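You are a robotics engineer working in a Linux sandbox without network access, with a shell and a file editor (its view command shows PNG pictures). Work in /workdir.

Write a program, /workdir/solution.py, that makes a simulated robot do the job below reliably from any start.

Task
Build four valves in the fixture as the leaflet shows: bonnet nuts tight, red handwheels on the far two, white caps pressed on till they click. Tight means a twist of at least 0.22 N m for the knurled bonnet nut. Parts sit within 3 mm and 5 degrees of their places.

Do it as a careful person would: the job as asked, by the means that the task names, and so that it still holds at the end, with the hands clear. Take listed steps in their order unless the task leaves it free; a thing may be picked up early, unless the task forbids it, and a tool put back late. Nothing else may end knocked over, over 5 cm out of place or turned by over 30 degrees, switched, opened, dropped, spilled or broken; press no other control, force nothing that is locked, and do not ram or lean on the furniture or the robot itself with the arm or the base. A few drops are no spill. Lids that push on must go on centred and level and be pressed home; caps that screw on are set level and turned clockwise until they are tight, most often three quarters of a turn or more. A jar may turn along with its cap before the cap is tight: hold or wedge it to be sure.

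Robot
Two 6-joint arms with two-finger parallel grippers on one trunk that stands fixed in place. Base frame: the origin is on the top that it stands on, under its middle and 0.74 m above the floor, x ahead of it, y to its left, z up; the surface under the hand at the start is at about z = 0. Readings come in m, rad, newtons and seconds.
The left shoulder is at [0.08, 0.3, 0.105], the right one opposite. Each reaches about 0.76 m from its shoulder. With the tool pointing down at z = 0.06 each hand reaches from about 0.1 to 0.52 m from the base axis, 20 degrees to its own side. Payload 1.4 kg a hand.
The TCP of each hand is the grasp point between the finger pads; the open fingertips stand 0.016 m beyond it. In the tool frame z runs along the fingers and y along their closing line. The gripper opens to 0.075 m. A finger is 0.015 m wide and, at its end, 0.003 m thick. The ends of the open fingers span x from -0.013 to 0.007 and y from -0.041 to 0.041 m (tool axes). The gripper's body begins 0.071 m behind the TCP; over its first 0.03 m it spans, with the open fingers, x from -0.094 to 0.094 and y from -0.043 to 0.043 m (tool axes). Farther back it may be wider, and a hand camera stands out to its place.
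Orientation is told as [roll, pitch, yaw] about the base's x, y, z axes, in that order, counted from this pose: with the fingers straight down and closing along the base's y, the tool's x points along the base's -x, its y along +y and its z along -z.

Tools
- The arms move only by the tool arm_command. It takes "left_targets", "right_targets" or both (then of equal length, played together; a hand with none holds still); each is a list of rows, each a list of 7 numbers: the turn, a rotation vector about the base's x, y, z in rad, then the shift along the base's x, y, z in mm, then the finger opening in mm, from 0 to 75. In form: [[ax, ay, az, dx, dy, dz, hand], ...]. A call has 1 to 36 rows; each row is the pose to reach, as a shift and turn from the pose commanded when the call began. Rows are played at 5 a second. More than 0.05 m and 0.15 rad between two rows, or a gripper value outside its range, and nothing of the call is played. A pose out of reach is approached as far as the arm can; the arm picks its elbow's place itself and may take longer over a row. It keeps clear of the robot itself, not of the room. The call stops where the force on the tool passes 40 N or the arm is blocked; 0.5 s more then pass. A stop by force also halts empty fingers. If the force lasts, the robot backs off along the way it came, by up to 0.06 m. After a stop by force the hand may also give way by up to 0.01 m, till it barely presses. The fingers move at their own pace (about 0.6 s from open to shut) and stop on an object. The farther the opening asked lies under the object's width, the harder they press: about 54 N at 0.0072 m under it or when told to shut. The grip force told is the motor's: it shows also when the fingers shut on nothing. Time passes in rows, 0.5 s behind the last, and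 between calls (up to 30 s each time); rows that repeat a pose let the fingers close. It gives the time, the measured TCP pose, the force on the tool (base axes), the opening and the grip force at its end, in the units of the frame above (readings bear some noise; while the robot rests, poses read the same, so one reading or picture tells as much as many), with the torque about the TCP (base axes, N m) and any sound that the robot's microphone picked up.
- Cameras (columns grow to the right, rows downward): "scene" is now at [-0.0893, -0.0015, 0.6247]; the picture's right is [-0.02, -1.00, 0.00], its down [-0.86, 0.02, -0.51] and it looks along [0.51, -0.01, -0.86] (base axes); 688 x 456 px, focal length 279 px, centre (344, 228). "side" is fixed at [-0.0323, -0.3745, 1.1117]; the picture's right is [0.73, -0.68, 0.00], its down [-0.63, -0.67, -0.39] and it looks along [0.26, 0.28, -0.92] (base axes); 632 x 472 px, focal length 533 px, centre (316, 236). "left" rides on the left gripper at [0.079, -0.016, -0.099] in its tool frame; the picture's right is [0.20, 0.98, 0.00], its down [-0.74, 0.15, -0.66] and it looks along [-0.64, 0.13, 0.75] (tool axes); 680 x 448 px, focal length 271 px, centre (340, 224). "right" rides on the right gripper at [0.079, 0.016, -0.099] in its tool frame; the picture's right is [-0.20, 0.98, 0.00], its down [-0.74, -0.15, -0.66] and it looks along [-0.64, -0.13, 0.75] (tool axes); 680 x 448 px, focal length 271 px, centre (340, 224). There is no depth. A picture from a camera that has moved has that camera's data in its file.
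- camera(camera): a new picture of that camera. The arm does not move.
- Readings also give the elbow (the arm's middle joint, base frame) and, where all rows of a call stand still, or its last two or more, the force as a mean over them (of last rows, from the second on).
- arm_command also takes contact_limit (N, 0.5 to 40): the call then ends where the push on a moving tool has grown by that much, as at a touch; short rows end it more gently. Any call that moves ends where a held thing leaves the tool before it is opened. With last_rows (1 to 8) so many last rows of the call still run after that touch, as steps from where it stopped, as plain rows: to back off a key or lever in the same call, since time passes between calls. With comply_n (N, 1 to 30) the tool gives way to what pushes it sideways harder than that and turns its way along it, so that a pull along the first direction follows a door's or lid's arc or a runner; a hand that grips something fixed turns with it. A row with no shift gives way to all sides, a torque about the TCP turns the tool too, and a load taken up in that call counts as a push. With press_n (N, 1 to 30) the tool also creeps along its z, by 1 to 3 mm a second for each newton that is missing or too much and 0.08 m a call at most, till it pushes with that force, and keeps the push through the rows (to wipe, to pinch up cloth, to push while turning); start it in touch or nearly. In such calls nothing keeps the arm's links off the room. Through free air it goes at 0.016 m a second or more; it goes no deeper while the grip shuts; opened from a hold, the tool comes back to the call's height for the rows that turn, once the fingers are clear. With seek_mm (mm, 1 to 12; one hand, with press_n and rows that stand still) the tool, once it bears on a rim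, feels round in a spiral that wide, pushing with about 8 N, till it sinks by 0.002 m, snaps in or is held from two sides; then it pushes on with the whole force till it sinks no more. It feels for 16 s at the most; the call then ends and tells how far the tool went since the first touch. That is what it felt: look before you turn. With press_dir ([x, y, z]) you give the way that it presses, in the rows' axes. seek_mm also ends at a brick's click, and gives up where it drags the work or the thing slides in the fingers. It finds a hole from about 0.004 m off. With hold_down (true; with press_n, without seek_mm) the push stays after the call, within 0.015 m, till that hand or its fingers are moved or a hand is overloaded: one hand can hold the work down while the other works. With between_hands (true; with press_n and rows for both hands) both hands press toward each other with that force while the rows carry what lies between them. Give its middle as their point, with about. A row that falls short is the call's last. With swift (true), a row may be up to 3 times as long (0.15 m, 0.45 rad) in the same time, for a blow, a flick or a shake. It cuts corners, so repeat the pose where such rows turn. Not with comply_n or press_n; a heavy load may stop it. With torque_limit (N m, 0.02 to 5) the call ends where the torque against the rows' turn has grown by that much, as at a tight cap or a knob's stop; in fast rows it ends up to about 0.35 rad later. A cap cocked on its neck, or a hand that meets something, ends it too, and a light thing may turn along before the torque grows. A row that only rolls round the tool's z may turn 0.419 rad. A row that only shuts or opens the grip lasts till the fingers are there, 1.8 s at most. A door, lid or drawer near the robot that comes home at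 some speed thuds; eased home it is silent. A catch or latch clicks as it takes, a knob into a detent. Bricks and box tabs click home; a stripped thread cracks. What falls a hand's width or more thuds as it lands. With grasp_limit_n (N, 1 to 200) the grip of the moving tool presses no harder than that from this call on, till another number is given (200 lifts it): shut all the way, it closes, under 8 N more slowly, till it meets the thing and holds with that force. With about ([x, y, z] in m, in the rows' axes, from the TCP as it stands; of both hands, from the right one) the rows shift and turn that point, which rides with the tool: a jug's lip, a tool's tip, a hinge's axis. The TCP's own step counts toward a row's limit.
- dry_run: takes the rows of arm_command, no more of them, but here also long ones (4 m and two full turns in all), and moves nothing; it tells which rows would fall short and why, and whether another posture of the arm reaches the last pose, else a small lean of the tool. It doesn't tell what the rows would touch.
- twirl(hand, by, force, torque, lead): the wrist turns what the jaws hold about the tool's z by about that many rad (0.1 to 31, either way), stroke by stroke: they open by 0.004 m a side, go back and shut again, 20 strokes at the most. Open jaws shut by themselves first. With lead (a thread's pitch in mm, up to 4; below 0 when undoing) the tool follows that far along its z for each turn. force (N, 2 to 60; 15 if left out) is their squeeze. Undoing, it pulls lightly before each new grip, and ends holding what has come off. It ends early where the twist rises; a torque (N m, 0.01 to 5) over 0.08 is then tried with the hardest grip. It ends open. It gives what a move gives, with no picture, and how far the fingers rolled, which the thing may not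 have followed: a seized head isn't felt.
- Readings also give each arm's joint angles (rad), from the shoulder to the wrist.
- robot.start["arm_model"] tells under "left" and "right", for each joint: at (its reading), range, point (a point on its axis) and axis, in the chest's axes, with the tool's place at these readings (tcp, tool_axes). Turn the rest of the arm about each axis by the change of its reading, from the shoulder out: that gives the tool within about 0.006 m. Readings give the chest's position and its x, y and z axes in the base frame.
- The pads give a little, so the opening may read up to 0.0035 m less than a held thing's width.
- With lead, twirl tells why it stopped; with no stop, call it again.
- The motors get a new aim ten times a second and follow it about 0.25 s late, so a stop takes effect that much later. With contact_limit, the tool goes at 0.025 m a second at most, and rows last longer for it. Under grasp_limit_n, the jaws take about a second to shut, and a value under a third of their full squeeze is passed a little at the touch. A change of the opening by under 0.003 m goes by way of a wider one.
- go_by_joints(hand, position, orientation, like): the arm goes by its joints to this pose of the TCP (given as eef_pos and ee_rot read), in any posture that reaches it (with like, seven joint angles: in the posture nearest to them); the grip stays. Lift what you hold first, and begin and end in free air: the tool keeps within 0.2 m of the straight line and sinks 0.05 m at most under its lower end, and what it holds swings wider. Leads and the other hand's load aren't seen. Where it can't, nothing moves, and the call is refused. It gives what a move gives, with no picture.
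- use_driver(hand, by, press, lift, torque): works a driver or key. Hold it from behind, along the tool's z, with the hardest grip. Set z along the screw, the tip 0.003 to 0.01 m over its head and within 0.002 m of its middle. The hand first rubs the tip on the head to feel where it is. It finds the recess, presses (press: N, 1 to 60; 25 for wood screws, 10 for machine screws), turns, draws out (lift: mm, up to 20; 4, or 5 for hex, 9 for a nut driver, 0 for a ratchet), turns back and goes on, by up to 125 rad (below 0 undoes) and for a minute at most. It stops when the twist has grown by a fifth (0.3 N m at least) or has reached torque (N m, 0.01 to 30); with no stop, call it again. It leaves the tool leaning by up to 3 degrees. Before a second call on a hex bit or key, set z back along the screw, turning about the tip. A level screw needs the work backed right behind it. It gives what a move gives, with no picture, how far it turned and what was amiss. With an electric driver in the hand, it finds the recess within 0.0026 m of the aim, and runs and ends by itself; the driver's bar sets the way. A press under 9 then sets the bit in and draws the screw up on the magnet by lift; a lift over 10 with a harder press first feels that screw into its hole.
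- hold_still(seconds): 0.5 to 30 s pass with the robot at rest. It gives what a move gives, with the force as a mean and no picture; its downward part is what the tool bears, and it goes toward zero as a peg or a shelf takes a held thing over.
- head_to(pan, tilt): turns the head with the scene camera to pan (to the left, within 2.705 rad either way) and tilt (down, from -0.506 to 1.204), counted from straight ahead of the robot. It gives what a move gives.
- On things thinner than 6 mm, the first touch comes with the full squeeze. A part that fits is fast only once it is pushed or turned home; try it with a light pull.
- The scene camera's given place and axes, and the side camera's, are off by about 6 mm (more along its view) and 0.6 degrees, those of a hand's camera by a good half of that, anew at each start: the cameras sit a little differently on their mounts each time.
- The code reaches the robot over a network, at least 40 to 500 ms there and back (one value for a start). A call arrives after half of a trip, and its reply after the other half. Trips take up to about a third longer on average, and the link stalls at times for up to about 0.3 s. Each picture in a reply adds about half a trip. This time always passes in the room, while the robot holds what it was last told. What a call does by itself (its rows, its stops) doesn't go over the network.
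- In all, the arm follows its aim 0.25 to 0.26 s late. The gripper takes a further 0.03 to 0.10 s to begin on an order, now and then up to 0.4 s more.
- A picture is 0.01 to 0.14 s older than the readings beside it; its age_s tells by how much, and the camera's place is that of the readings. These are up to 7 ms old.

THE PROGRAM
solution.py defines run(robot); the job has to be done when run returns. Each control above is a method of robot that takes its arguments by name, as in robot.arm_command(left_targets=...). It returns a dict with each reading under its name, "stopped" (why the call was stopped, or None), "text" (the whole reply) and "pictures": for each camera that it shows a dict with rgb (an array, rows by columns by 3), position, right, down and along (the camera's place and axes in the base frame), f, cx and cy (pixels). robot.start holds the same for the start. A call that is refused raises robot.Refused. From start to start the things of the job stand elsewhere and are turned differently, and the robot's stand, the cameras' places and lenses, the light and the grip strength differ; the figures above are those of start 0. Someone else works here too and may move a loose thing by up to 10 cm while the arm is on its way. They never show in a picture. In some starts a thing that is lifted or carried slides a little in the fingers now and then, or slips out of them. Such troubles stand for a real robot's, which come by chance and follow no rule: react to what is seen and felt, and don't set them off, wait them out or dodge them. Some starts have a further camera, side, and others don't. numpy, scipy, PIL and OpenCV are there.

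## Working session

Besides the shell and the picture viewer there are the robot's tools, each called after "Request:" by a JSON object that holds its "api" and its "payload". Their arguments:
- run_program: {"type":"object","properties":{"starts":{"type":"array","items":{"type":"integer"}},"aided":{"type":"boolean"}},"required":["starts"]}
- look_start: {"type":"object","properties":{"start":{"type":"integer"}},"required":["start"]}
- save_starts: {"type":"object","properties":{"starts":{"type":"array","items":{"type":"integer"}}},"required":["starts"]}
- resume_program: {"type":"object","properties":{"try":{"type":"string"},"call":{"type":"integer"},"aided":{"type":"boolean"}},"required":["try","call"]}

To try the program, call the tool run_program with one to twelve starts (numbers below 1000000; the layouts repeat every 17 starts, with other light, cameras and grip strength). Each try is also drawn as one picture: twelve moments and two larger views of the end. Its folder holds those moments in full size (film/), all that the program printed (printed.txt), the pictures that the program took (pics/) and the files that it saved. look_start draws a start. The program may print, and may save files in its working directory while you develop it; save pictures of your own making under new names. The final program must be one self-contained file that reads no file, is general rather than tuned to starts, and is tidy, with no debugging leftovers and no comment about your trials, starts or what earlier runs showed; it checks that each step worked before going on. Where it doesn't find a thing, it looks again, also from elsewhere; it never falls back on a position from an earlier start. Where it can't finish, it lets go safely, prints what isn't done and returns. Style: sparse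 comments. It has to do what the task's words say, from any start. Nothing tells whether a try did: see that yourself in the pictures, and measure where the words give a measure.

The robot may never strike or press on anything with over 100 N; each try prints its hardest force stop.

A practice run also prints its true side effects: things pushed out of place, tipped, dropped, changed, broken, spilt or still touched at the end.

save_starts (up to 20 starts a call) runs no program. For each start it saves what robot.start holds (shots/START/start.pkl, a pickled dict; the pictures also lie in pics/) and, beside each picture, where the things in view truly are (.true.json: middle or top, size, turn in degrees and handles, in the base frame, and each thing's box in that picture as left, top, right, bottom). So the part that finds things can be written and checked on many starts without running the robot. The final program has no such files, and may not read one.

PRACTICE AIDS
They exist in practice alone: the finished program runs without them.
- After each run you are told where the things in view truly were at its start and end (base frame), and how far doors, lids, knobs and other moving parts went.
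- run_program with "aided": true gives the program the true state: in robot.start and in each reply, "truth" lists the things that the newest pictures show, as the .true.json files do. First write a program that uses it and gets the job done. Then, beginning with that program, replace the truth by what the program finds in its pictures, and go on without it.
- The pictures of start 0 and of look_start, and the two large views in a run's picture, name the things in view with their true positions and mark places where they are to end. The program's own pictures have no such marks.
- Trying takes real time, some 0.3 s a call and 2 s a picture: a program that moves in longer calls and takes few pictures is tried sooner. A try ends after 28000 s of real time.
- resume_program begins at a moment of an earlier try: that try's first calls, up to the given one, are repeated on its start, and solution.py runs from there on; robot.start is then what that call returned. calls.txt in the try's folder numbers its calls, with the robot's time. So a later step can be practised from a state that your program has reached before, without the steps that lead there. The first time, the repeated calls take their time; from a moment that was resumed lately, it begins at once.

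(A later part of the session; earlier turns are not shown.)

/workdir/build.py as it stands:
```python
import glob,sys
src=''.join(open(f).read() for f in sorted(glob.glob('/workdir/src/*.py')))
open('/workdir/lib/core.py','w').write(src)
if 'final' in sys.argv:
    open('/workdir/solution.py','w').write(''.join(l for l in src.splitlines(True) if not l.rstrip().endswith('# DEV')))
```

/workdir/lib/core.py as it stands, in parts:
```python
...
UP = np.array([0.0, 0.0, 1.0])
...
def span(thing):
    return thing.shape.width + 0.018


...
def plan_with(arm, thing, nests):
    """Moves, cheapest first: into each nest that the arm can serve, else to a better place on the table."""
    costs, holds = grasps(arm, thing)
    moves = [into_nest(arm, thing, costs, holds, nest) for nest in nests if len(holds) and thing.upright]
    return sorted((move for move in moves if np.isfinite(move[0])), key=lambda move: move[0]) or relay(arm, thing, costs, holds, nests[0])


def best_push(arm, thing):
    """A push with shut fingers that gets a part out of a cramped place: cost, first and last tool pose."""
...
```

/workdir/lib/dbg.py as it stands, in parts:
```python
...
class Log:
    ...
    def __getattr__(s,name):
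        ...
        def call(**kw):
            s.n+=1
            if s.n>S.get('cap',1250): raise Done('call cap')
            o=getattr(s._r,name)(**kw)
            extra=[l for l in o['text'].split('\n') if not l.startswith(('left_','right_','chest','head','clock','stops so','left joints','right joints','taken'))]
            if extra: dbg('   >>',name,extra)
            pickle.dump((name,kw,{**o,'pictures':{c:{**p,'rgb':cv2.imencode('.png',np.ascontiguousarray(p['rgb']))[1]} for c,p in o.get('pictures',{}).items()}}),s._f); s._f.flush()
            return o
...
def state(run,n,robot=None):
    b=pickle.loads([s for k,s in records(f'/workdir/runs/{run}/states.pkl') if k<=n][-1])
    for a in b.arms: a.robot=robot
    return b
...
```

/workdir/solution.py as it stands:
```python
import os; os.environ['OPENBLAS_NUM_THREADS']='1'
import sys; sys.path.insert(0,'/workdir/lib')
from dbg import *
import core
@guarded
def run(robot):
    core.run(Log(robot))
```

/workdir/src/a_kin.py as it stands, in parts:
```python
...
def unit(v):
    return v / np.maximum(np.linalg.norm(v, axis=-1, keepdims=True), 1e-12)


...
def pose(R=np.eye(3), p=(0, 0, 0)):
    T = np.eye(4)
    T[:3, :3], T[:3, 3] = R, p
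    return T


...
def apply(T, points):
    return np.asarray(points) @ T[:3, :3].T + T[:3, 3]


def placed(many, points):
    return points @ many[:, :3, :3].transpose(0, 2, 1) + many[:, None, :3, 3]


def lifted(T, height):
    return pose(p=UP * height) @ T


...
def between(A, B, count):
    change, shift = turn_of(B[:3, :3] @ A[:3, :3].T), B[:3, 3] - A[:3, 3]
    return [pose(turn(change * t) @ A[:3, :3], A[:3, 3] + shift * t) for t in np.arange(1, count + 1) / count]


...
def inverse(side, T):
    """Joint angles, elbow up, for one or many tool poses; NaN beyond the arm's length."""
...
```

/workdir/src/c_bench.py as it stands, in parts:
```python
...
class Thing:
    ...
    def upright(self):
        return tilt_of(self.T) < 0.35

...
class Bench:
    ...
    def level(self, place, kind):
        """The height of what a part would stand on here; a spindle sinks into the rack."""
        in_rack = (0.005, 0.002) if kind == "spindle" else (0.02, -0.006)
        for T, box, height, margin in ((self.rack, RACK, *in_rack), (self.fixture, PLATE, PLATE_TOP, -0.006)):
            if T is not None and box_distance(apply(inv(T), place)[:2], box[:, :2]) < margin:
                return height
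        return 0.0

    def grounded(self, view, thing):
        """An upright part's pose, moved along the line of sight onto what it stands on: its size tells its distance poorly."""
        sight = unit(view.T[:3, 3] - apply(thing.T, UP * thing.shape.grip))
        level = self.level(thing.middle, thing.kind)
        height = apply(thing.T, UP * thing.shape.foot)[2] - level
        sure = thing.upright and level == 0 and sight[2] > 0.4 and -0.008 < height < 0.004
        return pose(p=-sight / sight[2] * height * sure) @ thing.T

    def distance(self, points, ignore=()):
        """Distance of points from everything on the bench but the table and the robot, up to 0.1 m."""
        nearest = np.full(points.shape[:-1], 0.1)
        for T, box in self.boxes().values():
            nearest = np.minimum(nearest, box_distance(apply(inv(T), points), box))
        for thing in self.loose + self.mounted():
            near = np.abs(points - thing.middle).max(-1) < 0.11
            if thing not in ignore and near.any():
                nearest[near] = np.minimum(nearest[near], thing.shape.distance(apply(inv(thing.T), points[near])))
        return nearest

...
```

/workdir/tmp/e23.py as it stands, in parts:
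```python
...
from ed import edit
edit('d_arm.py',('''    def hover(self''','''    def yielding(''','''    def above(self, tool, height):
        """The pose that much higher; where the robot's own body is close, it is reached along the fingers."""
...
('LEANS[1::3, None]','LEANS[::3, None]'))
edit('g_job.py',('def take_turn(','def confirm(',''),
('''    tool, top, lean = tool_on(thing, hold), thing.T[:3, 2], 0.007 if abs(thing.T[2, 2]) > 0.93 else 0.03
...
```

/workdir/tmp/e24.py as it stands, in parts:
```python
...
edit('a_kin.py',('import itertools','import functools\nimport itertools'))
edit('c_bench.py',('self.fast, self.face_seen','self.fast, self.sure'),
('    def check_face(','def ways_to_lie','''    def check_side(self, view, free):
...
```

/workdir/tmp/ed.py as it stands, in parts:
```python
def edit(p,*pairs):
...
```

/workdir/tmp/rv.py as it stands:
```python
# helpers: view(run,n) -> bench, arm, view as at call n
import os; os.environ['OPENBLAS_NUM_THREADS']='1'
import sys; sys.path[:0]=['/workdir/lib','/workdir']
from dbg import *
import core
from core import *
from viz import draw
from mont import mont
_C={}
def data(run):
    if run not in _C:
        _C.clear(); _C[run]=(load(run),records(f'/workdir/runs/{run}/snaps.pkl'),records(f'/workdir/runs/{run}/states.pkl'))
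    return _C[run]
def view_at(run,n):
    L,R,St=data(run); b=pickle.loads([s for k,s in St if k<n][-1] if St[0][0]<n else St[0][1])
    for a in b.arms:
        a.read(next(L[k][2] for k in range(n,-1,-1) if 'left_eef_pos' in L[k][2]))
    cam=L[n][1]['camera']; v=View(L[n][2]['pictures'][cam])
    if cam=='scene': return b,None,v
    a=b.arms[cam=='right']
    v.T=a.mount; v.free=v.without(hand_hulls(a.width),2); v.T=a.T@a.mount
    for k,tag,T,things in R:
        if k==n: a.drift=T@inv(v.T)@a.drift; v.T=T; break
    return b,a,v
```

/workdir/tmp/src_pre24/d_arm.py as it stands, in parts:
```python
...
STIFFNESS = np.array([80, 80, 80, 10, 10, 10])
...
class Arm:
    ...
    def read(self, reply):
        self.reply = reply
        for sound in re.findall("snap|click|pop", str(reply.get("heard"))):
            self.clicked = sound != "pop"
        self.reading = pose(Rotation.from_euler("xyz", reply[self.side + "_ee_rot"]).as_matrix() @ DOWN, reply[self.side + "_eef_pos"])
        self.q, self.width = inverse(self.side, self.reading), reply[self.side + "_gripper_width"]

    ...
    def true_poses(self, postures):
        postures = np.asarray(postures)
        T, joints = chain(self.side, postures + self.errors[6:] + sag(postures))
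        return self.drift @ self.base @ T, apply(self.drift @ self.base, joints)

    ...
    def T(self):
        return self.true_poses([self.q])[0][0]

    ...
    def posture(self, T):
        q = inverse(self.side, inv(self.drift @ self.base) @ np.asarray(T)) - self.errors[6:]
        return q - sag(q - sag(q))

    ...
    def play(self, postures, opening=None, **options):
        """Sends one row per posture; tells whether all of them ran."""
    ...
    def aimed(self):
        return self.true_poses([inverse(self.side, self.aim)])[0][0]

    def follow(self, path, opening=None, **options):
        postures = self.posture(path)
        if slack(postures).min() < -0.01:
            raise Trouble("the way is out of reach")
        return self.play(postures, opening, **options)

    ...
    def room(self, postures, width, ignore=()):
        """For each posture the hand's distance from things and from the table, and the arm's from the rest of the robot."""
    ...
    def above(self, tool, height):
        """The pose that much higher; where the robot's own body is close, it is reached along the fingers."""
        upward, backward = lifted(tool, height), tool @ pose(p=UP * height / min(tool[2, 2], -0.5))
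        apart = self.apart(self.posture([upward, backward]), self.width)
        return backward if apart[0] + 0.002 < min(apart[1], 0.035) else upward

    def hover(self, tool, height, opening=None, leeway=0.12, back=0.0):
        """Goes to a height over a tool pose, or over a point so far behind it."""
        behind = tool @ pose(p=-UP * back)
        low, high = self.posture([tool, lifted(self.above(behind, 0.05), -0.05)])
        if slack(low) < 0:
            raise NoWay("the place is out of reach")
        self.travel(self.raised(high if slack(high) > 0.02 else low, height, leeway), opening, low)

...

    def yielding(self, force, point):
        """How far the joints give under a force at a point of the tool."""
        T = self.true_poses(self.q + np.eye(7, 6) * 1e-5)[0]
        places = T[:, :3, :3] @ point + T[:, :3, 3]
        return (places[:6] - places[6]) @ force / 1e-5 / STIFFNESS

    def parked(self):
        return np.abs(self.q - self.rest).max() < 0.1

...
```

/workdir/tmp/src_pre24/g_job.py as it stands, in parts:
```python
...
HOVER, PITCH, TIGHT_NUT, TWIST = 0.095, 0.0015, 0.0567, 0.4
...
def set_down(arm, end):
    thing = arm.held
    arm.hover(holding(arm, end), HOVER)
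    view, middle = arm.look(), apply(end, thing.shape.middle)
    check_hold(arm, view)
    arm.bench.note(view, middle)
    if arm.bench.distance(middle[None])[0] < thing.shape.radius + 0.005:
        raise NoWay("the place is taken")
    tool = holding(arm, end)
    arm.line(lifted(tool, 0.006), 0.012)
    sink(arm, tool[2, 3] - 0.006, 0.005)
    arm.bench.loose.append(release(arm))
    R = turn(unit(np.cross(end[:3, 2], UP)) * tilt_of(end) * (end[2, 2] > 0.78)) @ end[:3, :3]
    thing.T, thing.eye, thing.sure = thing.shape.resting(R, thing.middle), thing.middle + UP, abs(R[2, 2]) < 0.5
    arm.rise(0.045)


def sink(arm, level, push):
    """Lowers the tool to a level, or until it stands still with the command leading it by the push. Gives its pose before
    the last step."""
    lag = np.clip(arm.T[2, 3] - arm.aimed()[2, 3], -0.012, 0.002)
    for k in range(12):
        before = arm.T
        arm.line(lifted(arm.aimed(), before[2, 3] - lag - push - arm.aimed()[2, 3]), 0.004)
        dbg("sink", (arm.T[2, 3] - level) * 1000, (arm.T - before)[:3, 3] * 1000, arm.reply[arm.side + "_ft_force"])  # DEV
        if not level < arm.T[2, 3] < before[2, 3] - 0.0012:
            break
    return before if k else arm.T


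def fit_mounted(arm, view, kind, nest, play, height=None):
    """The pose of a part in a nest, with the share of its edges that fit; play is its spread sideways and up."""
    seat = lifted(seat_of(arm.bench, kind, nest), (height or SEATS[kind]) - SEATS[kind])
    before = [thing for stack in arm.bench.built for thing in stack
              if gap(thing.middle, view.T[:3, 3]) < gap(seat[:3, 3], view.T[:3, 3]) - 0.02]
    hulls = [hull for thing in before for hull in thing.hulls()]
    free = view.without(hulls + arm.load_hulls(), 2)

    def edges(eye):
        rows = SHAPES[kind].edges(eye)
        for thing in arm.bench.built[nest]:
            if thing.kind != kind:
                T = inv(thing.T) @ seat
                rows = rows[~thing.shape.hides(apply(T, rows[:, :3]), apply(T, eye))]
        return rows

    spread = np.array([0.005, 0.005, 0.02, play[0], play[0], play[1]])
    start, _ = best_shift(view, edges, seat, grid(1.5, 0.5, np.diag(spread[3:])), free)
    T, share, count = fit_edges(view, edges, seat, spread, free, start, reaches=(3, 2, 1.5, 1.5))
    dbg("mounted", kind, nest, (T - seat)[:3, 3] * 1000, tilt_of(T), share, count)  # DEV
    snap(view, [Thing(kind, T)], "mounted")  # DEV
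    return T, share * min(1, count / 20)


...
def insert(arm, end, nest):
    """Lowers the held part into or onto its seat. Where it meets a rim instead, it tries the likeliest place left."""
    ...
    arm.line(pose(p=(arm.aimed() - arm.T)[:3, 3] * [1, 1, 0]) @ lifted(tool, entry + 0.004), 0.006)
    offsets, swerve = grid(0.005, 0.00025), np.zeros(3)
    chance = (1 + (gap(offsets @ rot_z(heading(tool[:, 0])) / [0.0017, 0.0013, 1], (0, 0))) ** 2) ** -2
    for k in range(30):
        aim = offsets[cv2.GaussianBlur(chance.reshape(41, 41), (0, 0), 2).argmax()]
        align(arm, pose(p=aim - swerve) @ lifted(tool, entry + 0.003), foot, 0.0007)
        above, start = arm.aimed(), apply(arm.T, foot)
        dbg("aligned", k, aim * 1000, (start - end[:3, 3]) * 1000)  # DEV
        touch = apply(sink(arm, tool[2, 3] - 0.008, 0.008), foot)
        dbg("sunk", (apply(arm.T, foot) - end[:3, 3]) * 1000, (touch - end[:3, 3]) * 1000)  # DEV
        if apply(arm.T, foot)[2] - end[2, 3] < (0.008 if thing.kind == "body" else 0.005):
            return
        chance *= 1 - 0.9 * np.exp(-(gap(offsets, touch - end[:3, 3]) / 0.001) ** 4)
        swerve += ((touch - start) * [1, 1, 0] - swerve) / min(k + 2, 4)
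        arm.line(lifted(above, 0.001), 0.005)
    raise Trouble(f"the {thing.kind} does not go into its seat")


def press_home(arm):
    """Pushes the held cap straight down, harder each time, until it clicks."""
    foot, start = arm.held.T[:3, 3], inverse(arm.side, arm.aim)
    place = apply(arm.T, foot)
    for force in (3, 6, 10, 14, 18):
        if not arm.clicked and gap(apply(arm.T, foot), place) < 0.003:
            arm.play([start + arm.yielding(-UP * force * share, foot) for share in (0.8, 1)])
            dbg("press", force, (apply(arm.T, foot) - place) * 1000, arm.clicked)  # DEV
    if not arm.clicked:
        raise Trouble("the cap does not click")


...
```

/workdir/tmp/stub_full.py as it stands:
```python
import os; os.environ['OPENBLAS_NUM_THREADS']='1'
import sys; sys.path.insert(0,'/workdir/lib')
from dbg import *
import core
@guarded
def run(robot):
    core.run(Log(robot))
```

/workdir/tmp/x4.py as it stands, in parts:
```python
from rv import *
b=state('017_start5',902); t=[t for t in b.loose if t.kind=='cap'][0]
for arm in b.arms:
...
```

View /workdir/tmp/m.png

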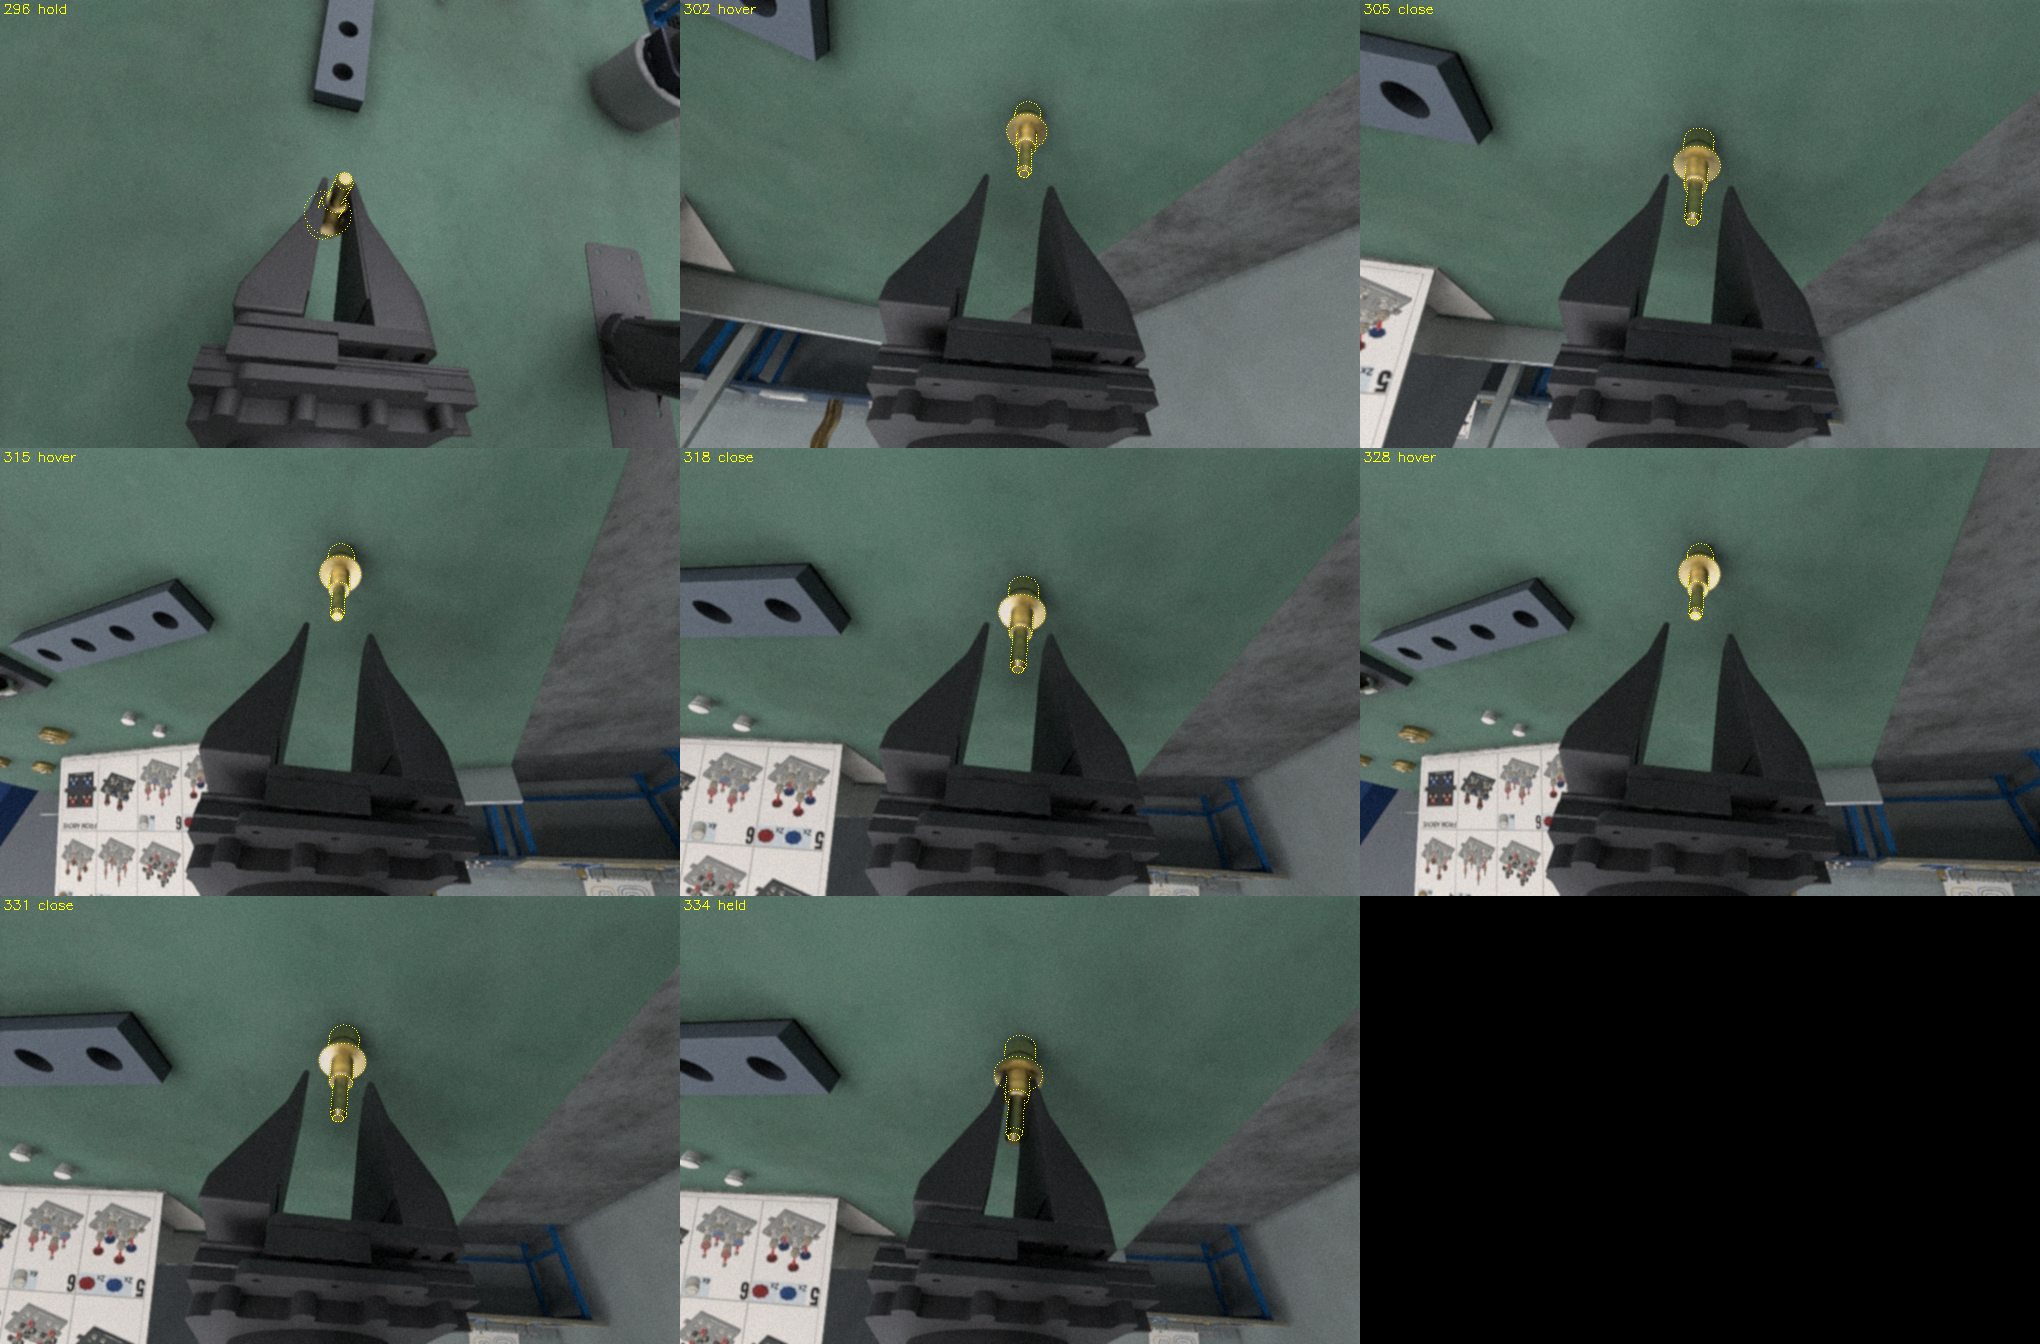

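```bash
cd /workdir && cat > tmp/e25.py <<'E'
import sys; sys.path.insert(0,'/workdir/tmp')
from ed import edit
edit('c_bench.py',('    def grounded(','    def distance(','''    def grounded(self, view, thing):
        """An upright part's pose, moved along the line of sight toward the table if it is only a little off it."""
        sight = unit(view.T[:3, 3] - apply(thing.T, UP * thing.shape.grip))
        height = apply(thing.T, UP * thing.shape.foot)[2] * (thing.upright and not self.level(thing.middle, thing.kind))
        return pose(p=-1.15 * sight * height * np.exp(-(height / 0.0018) ** 2)) @ thing.T

'''))
edit('d_arm.py',('''    def yielding(''','''    def parked(''','''    def compliance(self, point):
        """How far, and which way, a point of the tool gives under one newton from below."""
        places = placed(self.true_poses(self.q + np.eye(7, 6) * 1e-5)[0], point[None])[:, 0]
        levers = (places[:6] - places[6]) / 1e-5
        return levers[:, 2] / STIFFNESS @ levers

'''))
edit('g_job.py',('def sink(','def fit_mounted(','''def sink(arm, level, push, air):
    """Lowers the held part to a level, or until it stands still with the command leading it by the push. Past the air gap the
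    command slants so that the force stays upright. Gives the tool's pose before the last step."""
    lag, give = np.clip(arm.T[2, 3] - arm.aimed()[2, 3], -0.012, 0.002), arm.compliance(arm.held.middle)
    slant = np.clip(-0.7 * give / give[2], -0.5, 0.5) * [1, 1, 0]
    for k, lead in enumerate([push - air, air] + [0] * 10):
        before, start = arm.T, arm.aimed()
        path = between(start, lifted(start, before[2, 3] - lag - push - start[2, 3]), 2)
        arm.follow([path[0], pose(p=slant * lead) @ path[1]])
        dbg("sink", (arm.T[2, 3] - level) * 1000, (arm.T - before)[:3, 3] * 1000, arm.reply[arm.side + "_ft_force"], slant)  # DEV
        if not level < arm.T[2, 3] < before[2, 3] - 0.0012:
            break
    return before if k else arm.T


'''),
('sink(arm, tool[2, 3] - 0.006, 0.005)','sink(arm, tool[2, 3] - 0.006, 0.005, 0.005)'),
('sink(arm, tool[2, 3] - 0.008, 0.008)','sink(arm, tool[2, 3] - 0.008, 0.008, 0.004)'),
('touch - end[:3, 3]) / 0.001) ** 4)','touch - end[:3, 3]) / (0.0009 if thing.kind == "nut" else 0.0016)) ** 4)'),
('''    foot, start = arm.held.T[:3, 3], inverse(arm.side, arm.aim)
''','''    foot, start = arm.held.T[:3, 3], arm.aimed()
'''),
('arm.play([start + arm.yielding(-UP * force * share, foot) for share in (0.8, 1)])','arm.follow([pose(p=-force * share * arm.compliance(foot)) @ start for share in (0.8, 1)])'))
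E
echo
```

```text
(no output)
```

```bash
cd /workdir && python3 - <<'E'
s=open('tmp/e25.py').read()
a=s.index("edit('d_arm.py'"); b=s.index("edit('g_job.py'")
s=s[:a]+'''edit('d_arm.py',('    def yielding(','    def parked(',\'\'\'    def yielding(self, point):
        """How far the joints, and a point of the tool with them, give for each newton that pushes the point up."""
        places = placed(self.true_poses(self.q + np.eye(7, 6) * 1e-5)[0], point[None])[:, 0]
        levers = (places[:6] - places[6]) / 1e-5
        return levers[:, 2] / STIFFNESS, levers[:, 2] / STIFFNESS @ levers

\'\'\'))
'''+s[b:]
s=s.replace("arm.compliance(arm.held.middle)","arm.yielding(arm.held.middle)[1]")
a=s.index("('''    foot, start = arm.held")
s=s[:a]+"('start + arm.yielding(-UP * force * share, foot)','start - arm.yielding(foot)[0] * force * share'))\n"
open('tmp/e25.py','w').write(s)
E
python3 tmp/e25.py && python3 build.py && cd tmp && python3 x4.py && cat > x6.py <<'E'
from rv import *
b=state('017_start5',902); t=[t for t in b.loose if t.kind=='cap'][0]
for arm in b.arms:
    arm.barred=[]
    m=plan_with(arm,t,[k for k in range(4) if len(b.built[k])<5])
    if not m: print(arm.side,'none',best_push(arm,t)[0]); continue
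    tool=t.T@m[0][1]; print(arm.side,m[0][0],m[0][3],m[0][2][:3,3])
    arm.width=span(t)
    def travel(goal,opening,then):
        Q=np.linspace(goal,then,6); print(np.array(arm.room(Q,span(t),[t])), arm.true_poses([goal])[0][0][:3,3]); arm.q=goal
    arm.travel=travel
    arm.hover(tool,HOVER,span(t))
    Q=arm.posture(between(arm.T,arm.above(tool,0.012),6)); print(np.array(arm.room(Q,span(t),[t])))
E
python3 x6.py; timeout 500 python3 p5.py 5 3 2>&1 | tail -14
```

```text
left
43.9 lean -45 room 0.006 apart 0.028 [-0.25  0.35  0.76 -0.28 -0.17  0.16]
67.3 lean -39 room 0.010 apart 0.018 [-0.08  0.2   0.85 -0.33 -0.21  0.25]
73.4 lean -34 room 0.010 apart 0.016 [-0.1   0.09  0.89 -0.36 -0.19  0.29]
80.2 lean -28 room 0.010 apart 0.013 [-0.12 -0.03  0.92 -0.37 -0.17  0.32]
87.7 lean -23 room 0.010 apart 0.011 [-0.15 -0.15  0.96 -0.39 -0.15  0.37]
96.7 lean -17 room 0.010 apart 0.009 [-0.19 -0.27  0.99 -0.4  -0.13  0.42]
right
109.0 lean -45 room 0.006 apart 0.008 [ 1.21  1.03 -0.58 -0.64  0.75 -1.75]
113.2 lean -39 room 0.006 apart 0.007 [ 1.23  1.03 -0.64 -0.56  0.65 -1.75]
left 83.30329876200693 None [0.28 0.24 0.  ]
[[0.049 0.042 0.034 0.025 0.016 0.006]
 [0.077 0.06  0.044 0.03  0.017 0.006]
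 [0.072 0.066 0.06  0.051 0.04  0.028]] [0.175 0.254 0.095]
[[0.042 0.035 0.029 0.024 0.021 0.018]
 [0.067 0.057 0.047 0.037 0.027 0.018]
 [0.066 0.06  0.055 0.05  0.044 0.039]]
right 149.98887651042742 None [ 0.22 -0.1   0.  ]
[[0.001 0.009 0.012 0.011 0.006 0.006]
 [0.079 0.064 0.049 0.035 0.02  0.006]
 [0.082 0.066 0.05  0.035 0.021 0.008]] [0.167 0.225 0.095]
[[0.006 0.012 0.01  0.01  0.005 0.002]
 [0.069 0.059 0.048 0.038 0.028 0.018]
 [0.072 0.061 0.05  0.04  0.03  0.021]]
3 body 46 [ 0.19 -0.4 ] r49:0/-46>0 r2:11/11>0 4.0s
3 body 82 [ 0.24 -0.41] r43:-22/60>0 r2:11/11>0 3.7s
3 body 122 [0.25 0.43] l77:-22/63>36 l2:11/11>0 3.4s
3 body 122 [ 0.42 -0.1 ] l75:-22/63>36 l2:11/11>0 5.4s
3 spindle 78 [ 0.35 -0.4 ] r39:-22/55>0 l1:11/11>0 3.8s
3 spindle 78 [0.44 0.33] l133:11/11>78 l38:-22/55>0 l1:11/11>0 4.9s
3 spindle 103 [ 0.36 -0.45] r50:45/-58>0 r2:17/17>0 3.0s
3 nut 180 [ 0.25 -0.27] r94:45/-45>90 r43:-28/46>16 l1:11/11>0 8.2s
3 nut 180 [ 0.4  -0.17] r93:45/-45>90 r43:-28/46>16 l1:11/11>0 8.4s
3 blue wheel 180 [ 0.42 -0.12] r92:45/-45>90 r42:51/-21>18 l1:11/11>0 11.4s
3 cap 90 [0.24 0.39] l61:11/-46>32 l1:11/11>0 4.5s
3 cap 180 [ 0.34 -0.35] r98:45/-45>90 r45:-34/44>12 l1:11/11>0 7.5s
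```

```bash
cd /workdir && sed -i "s/S.get('cap',1250)/S.get('cap',1400)/" lib/dbg.py && cp tmp/stub_full.py solution.py && python3 build.py && python3 -m pyflakes lib/core.py 2>&1 | head; cp -r src tmp/src_019; df -h /workdir | tail -1; du -sh runs
```

```text
python3.13: No module named pyflakes
/dev/vda        252G   11G   72G  13% /
7.7G	runs
```

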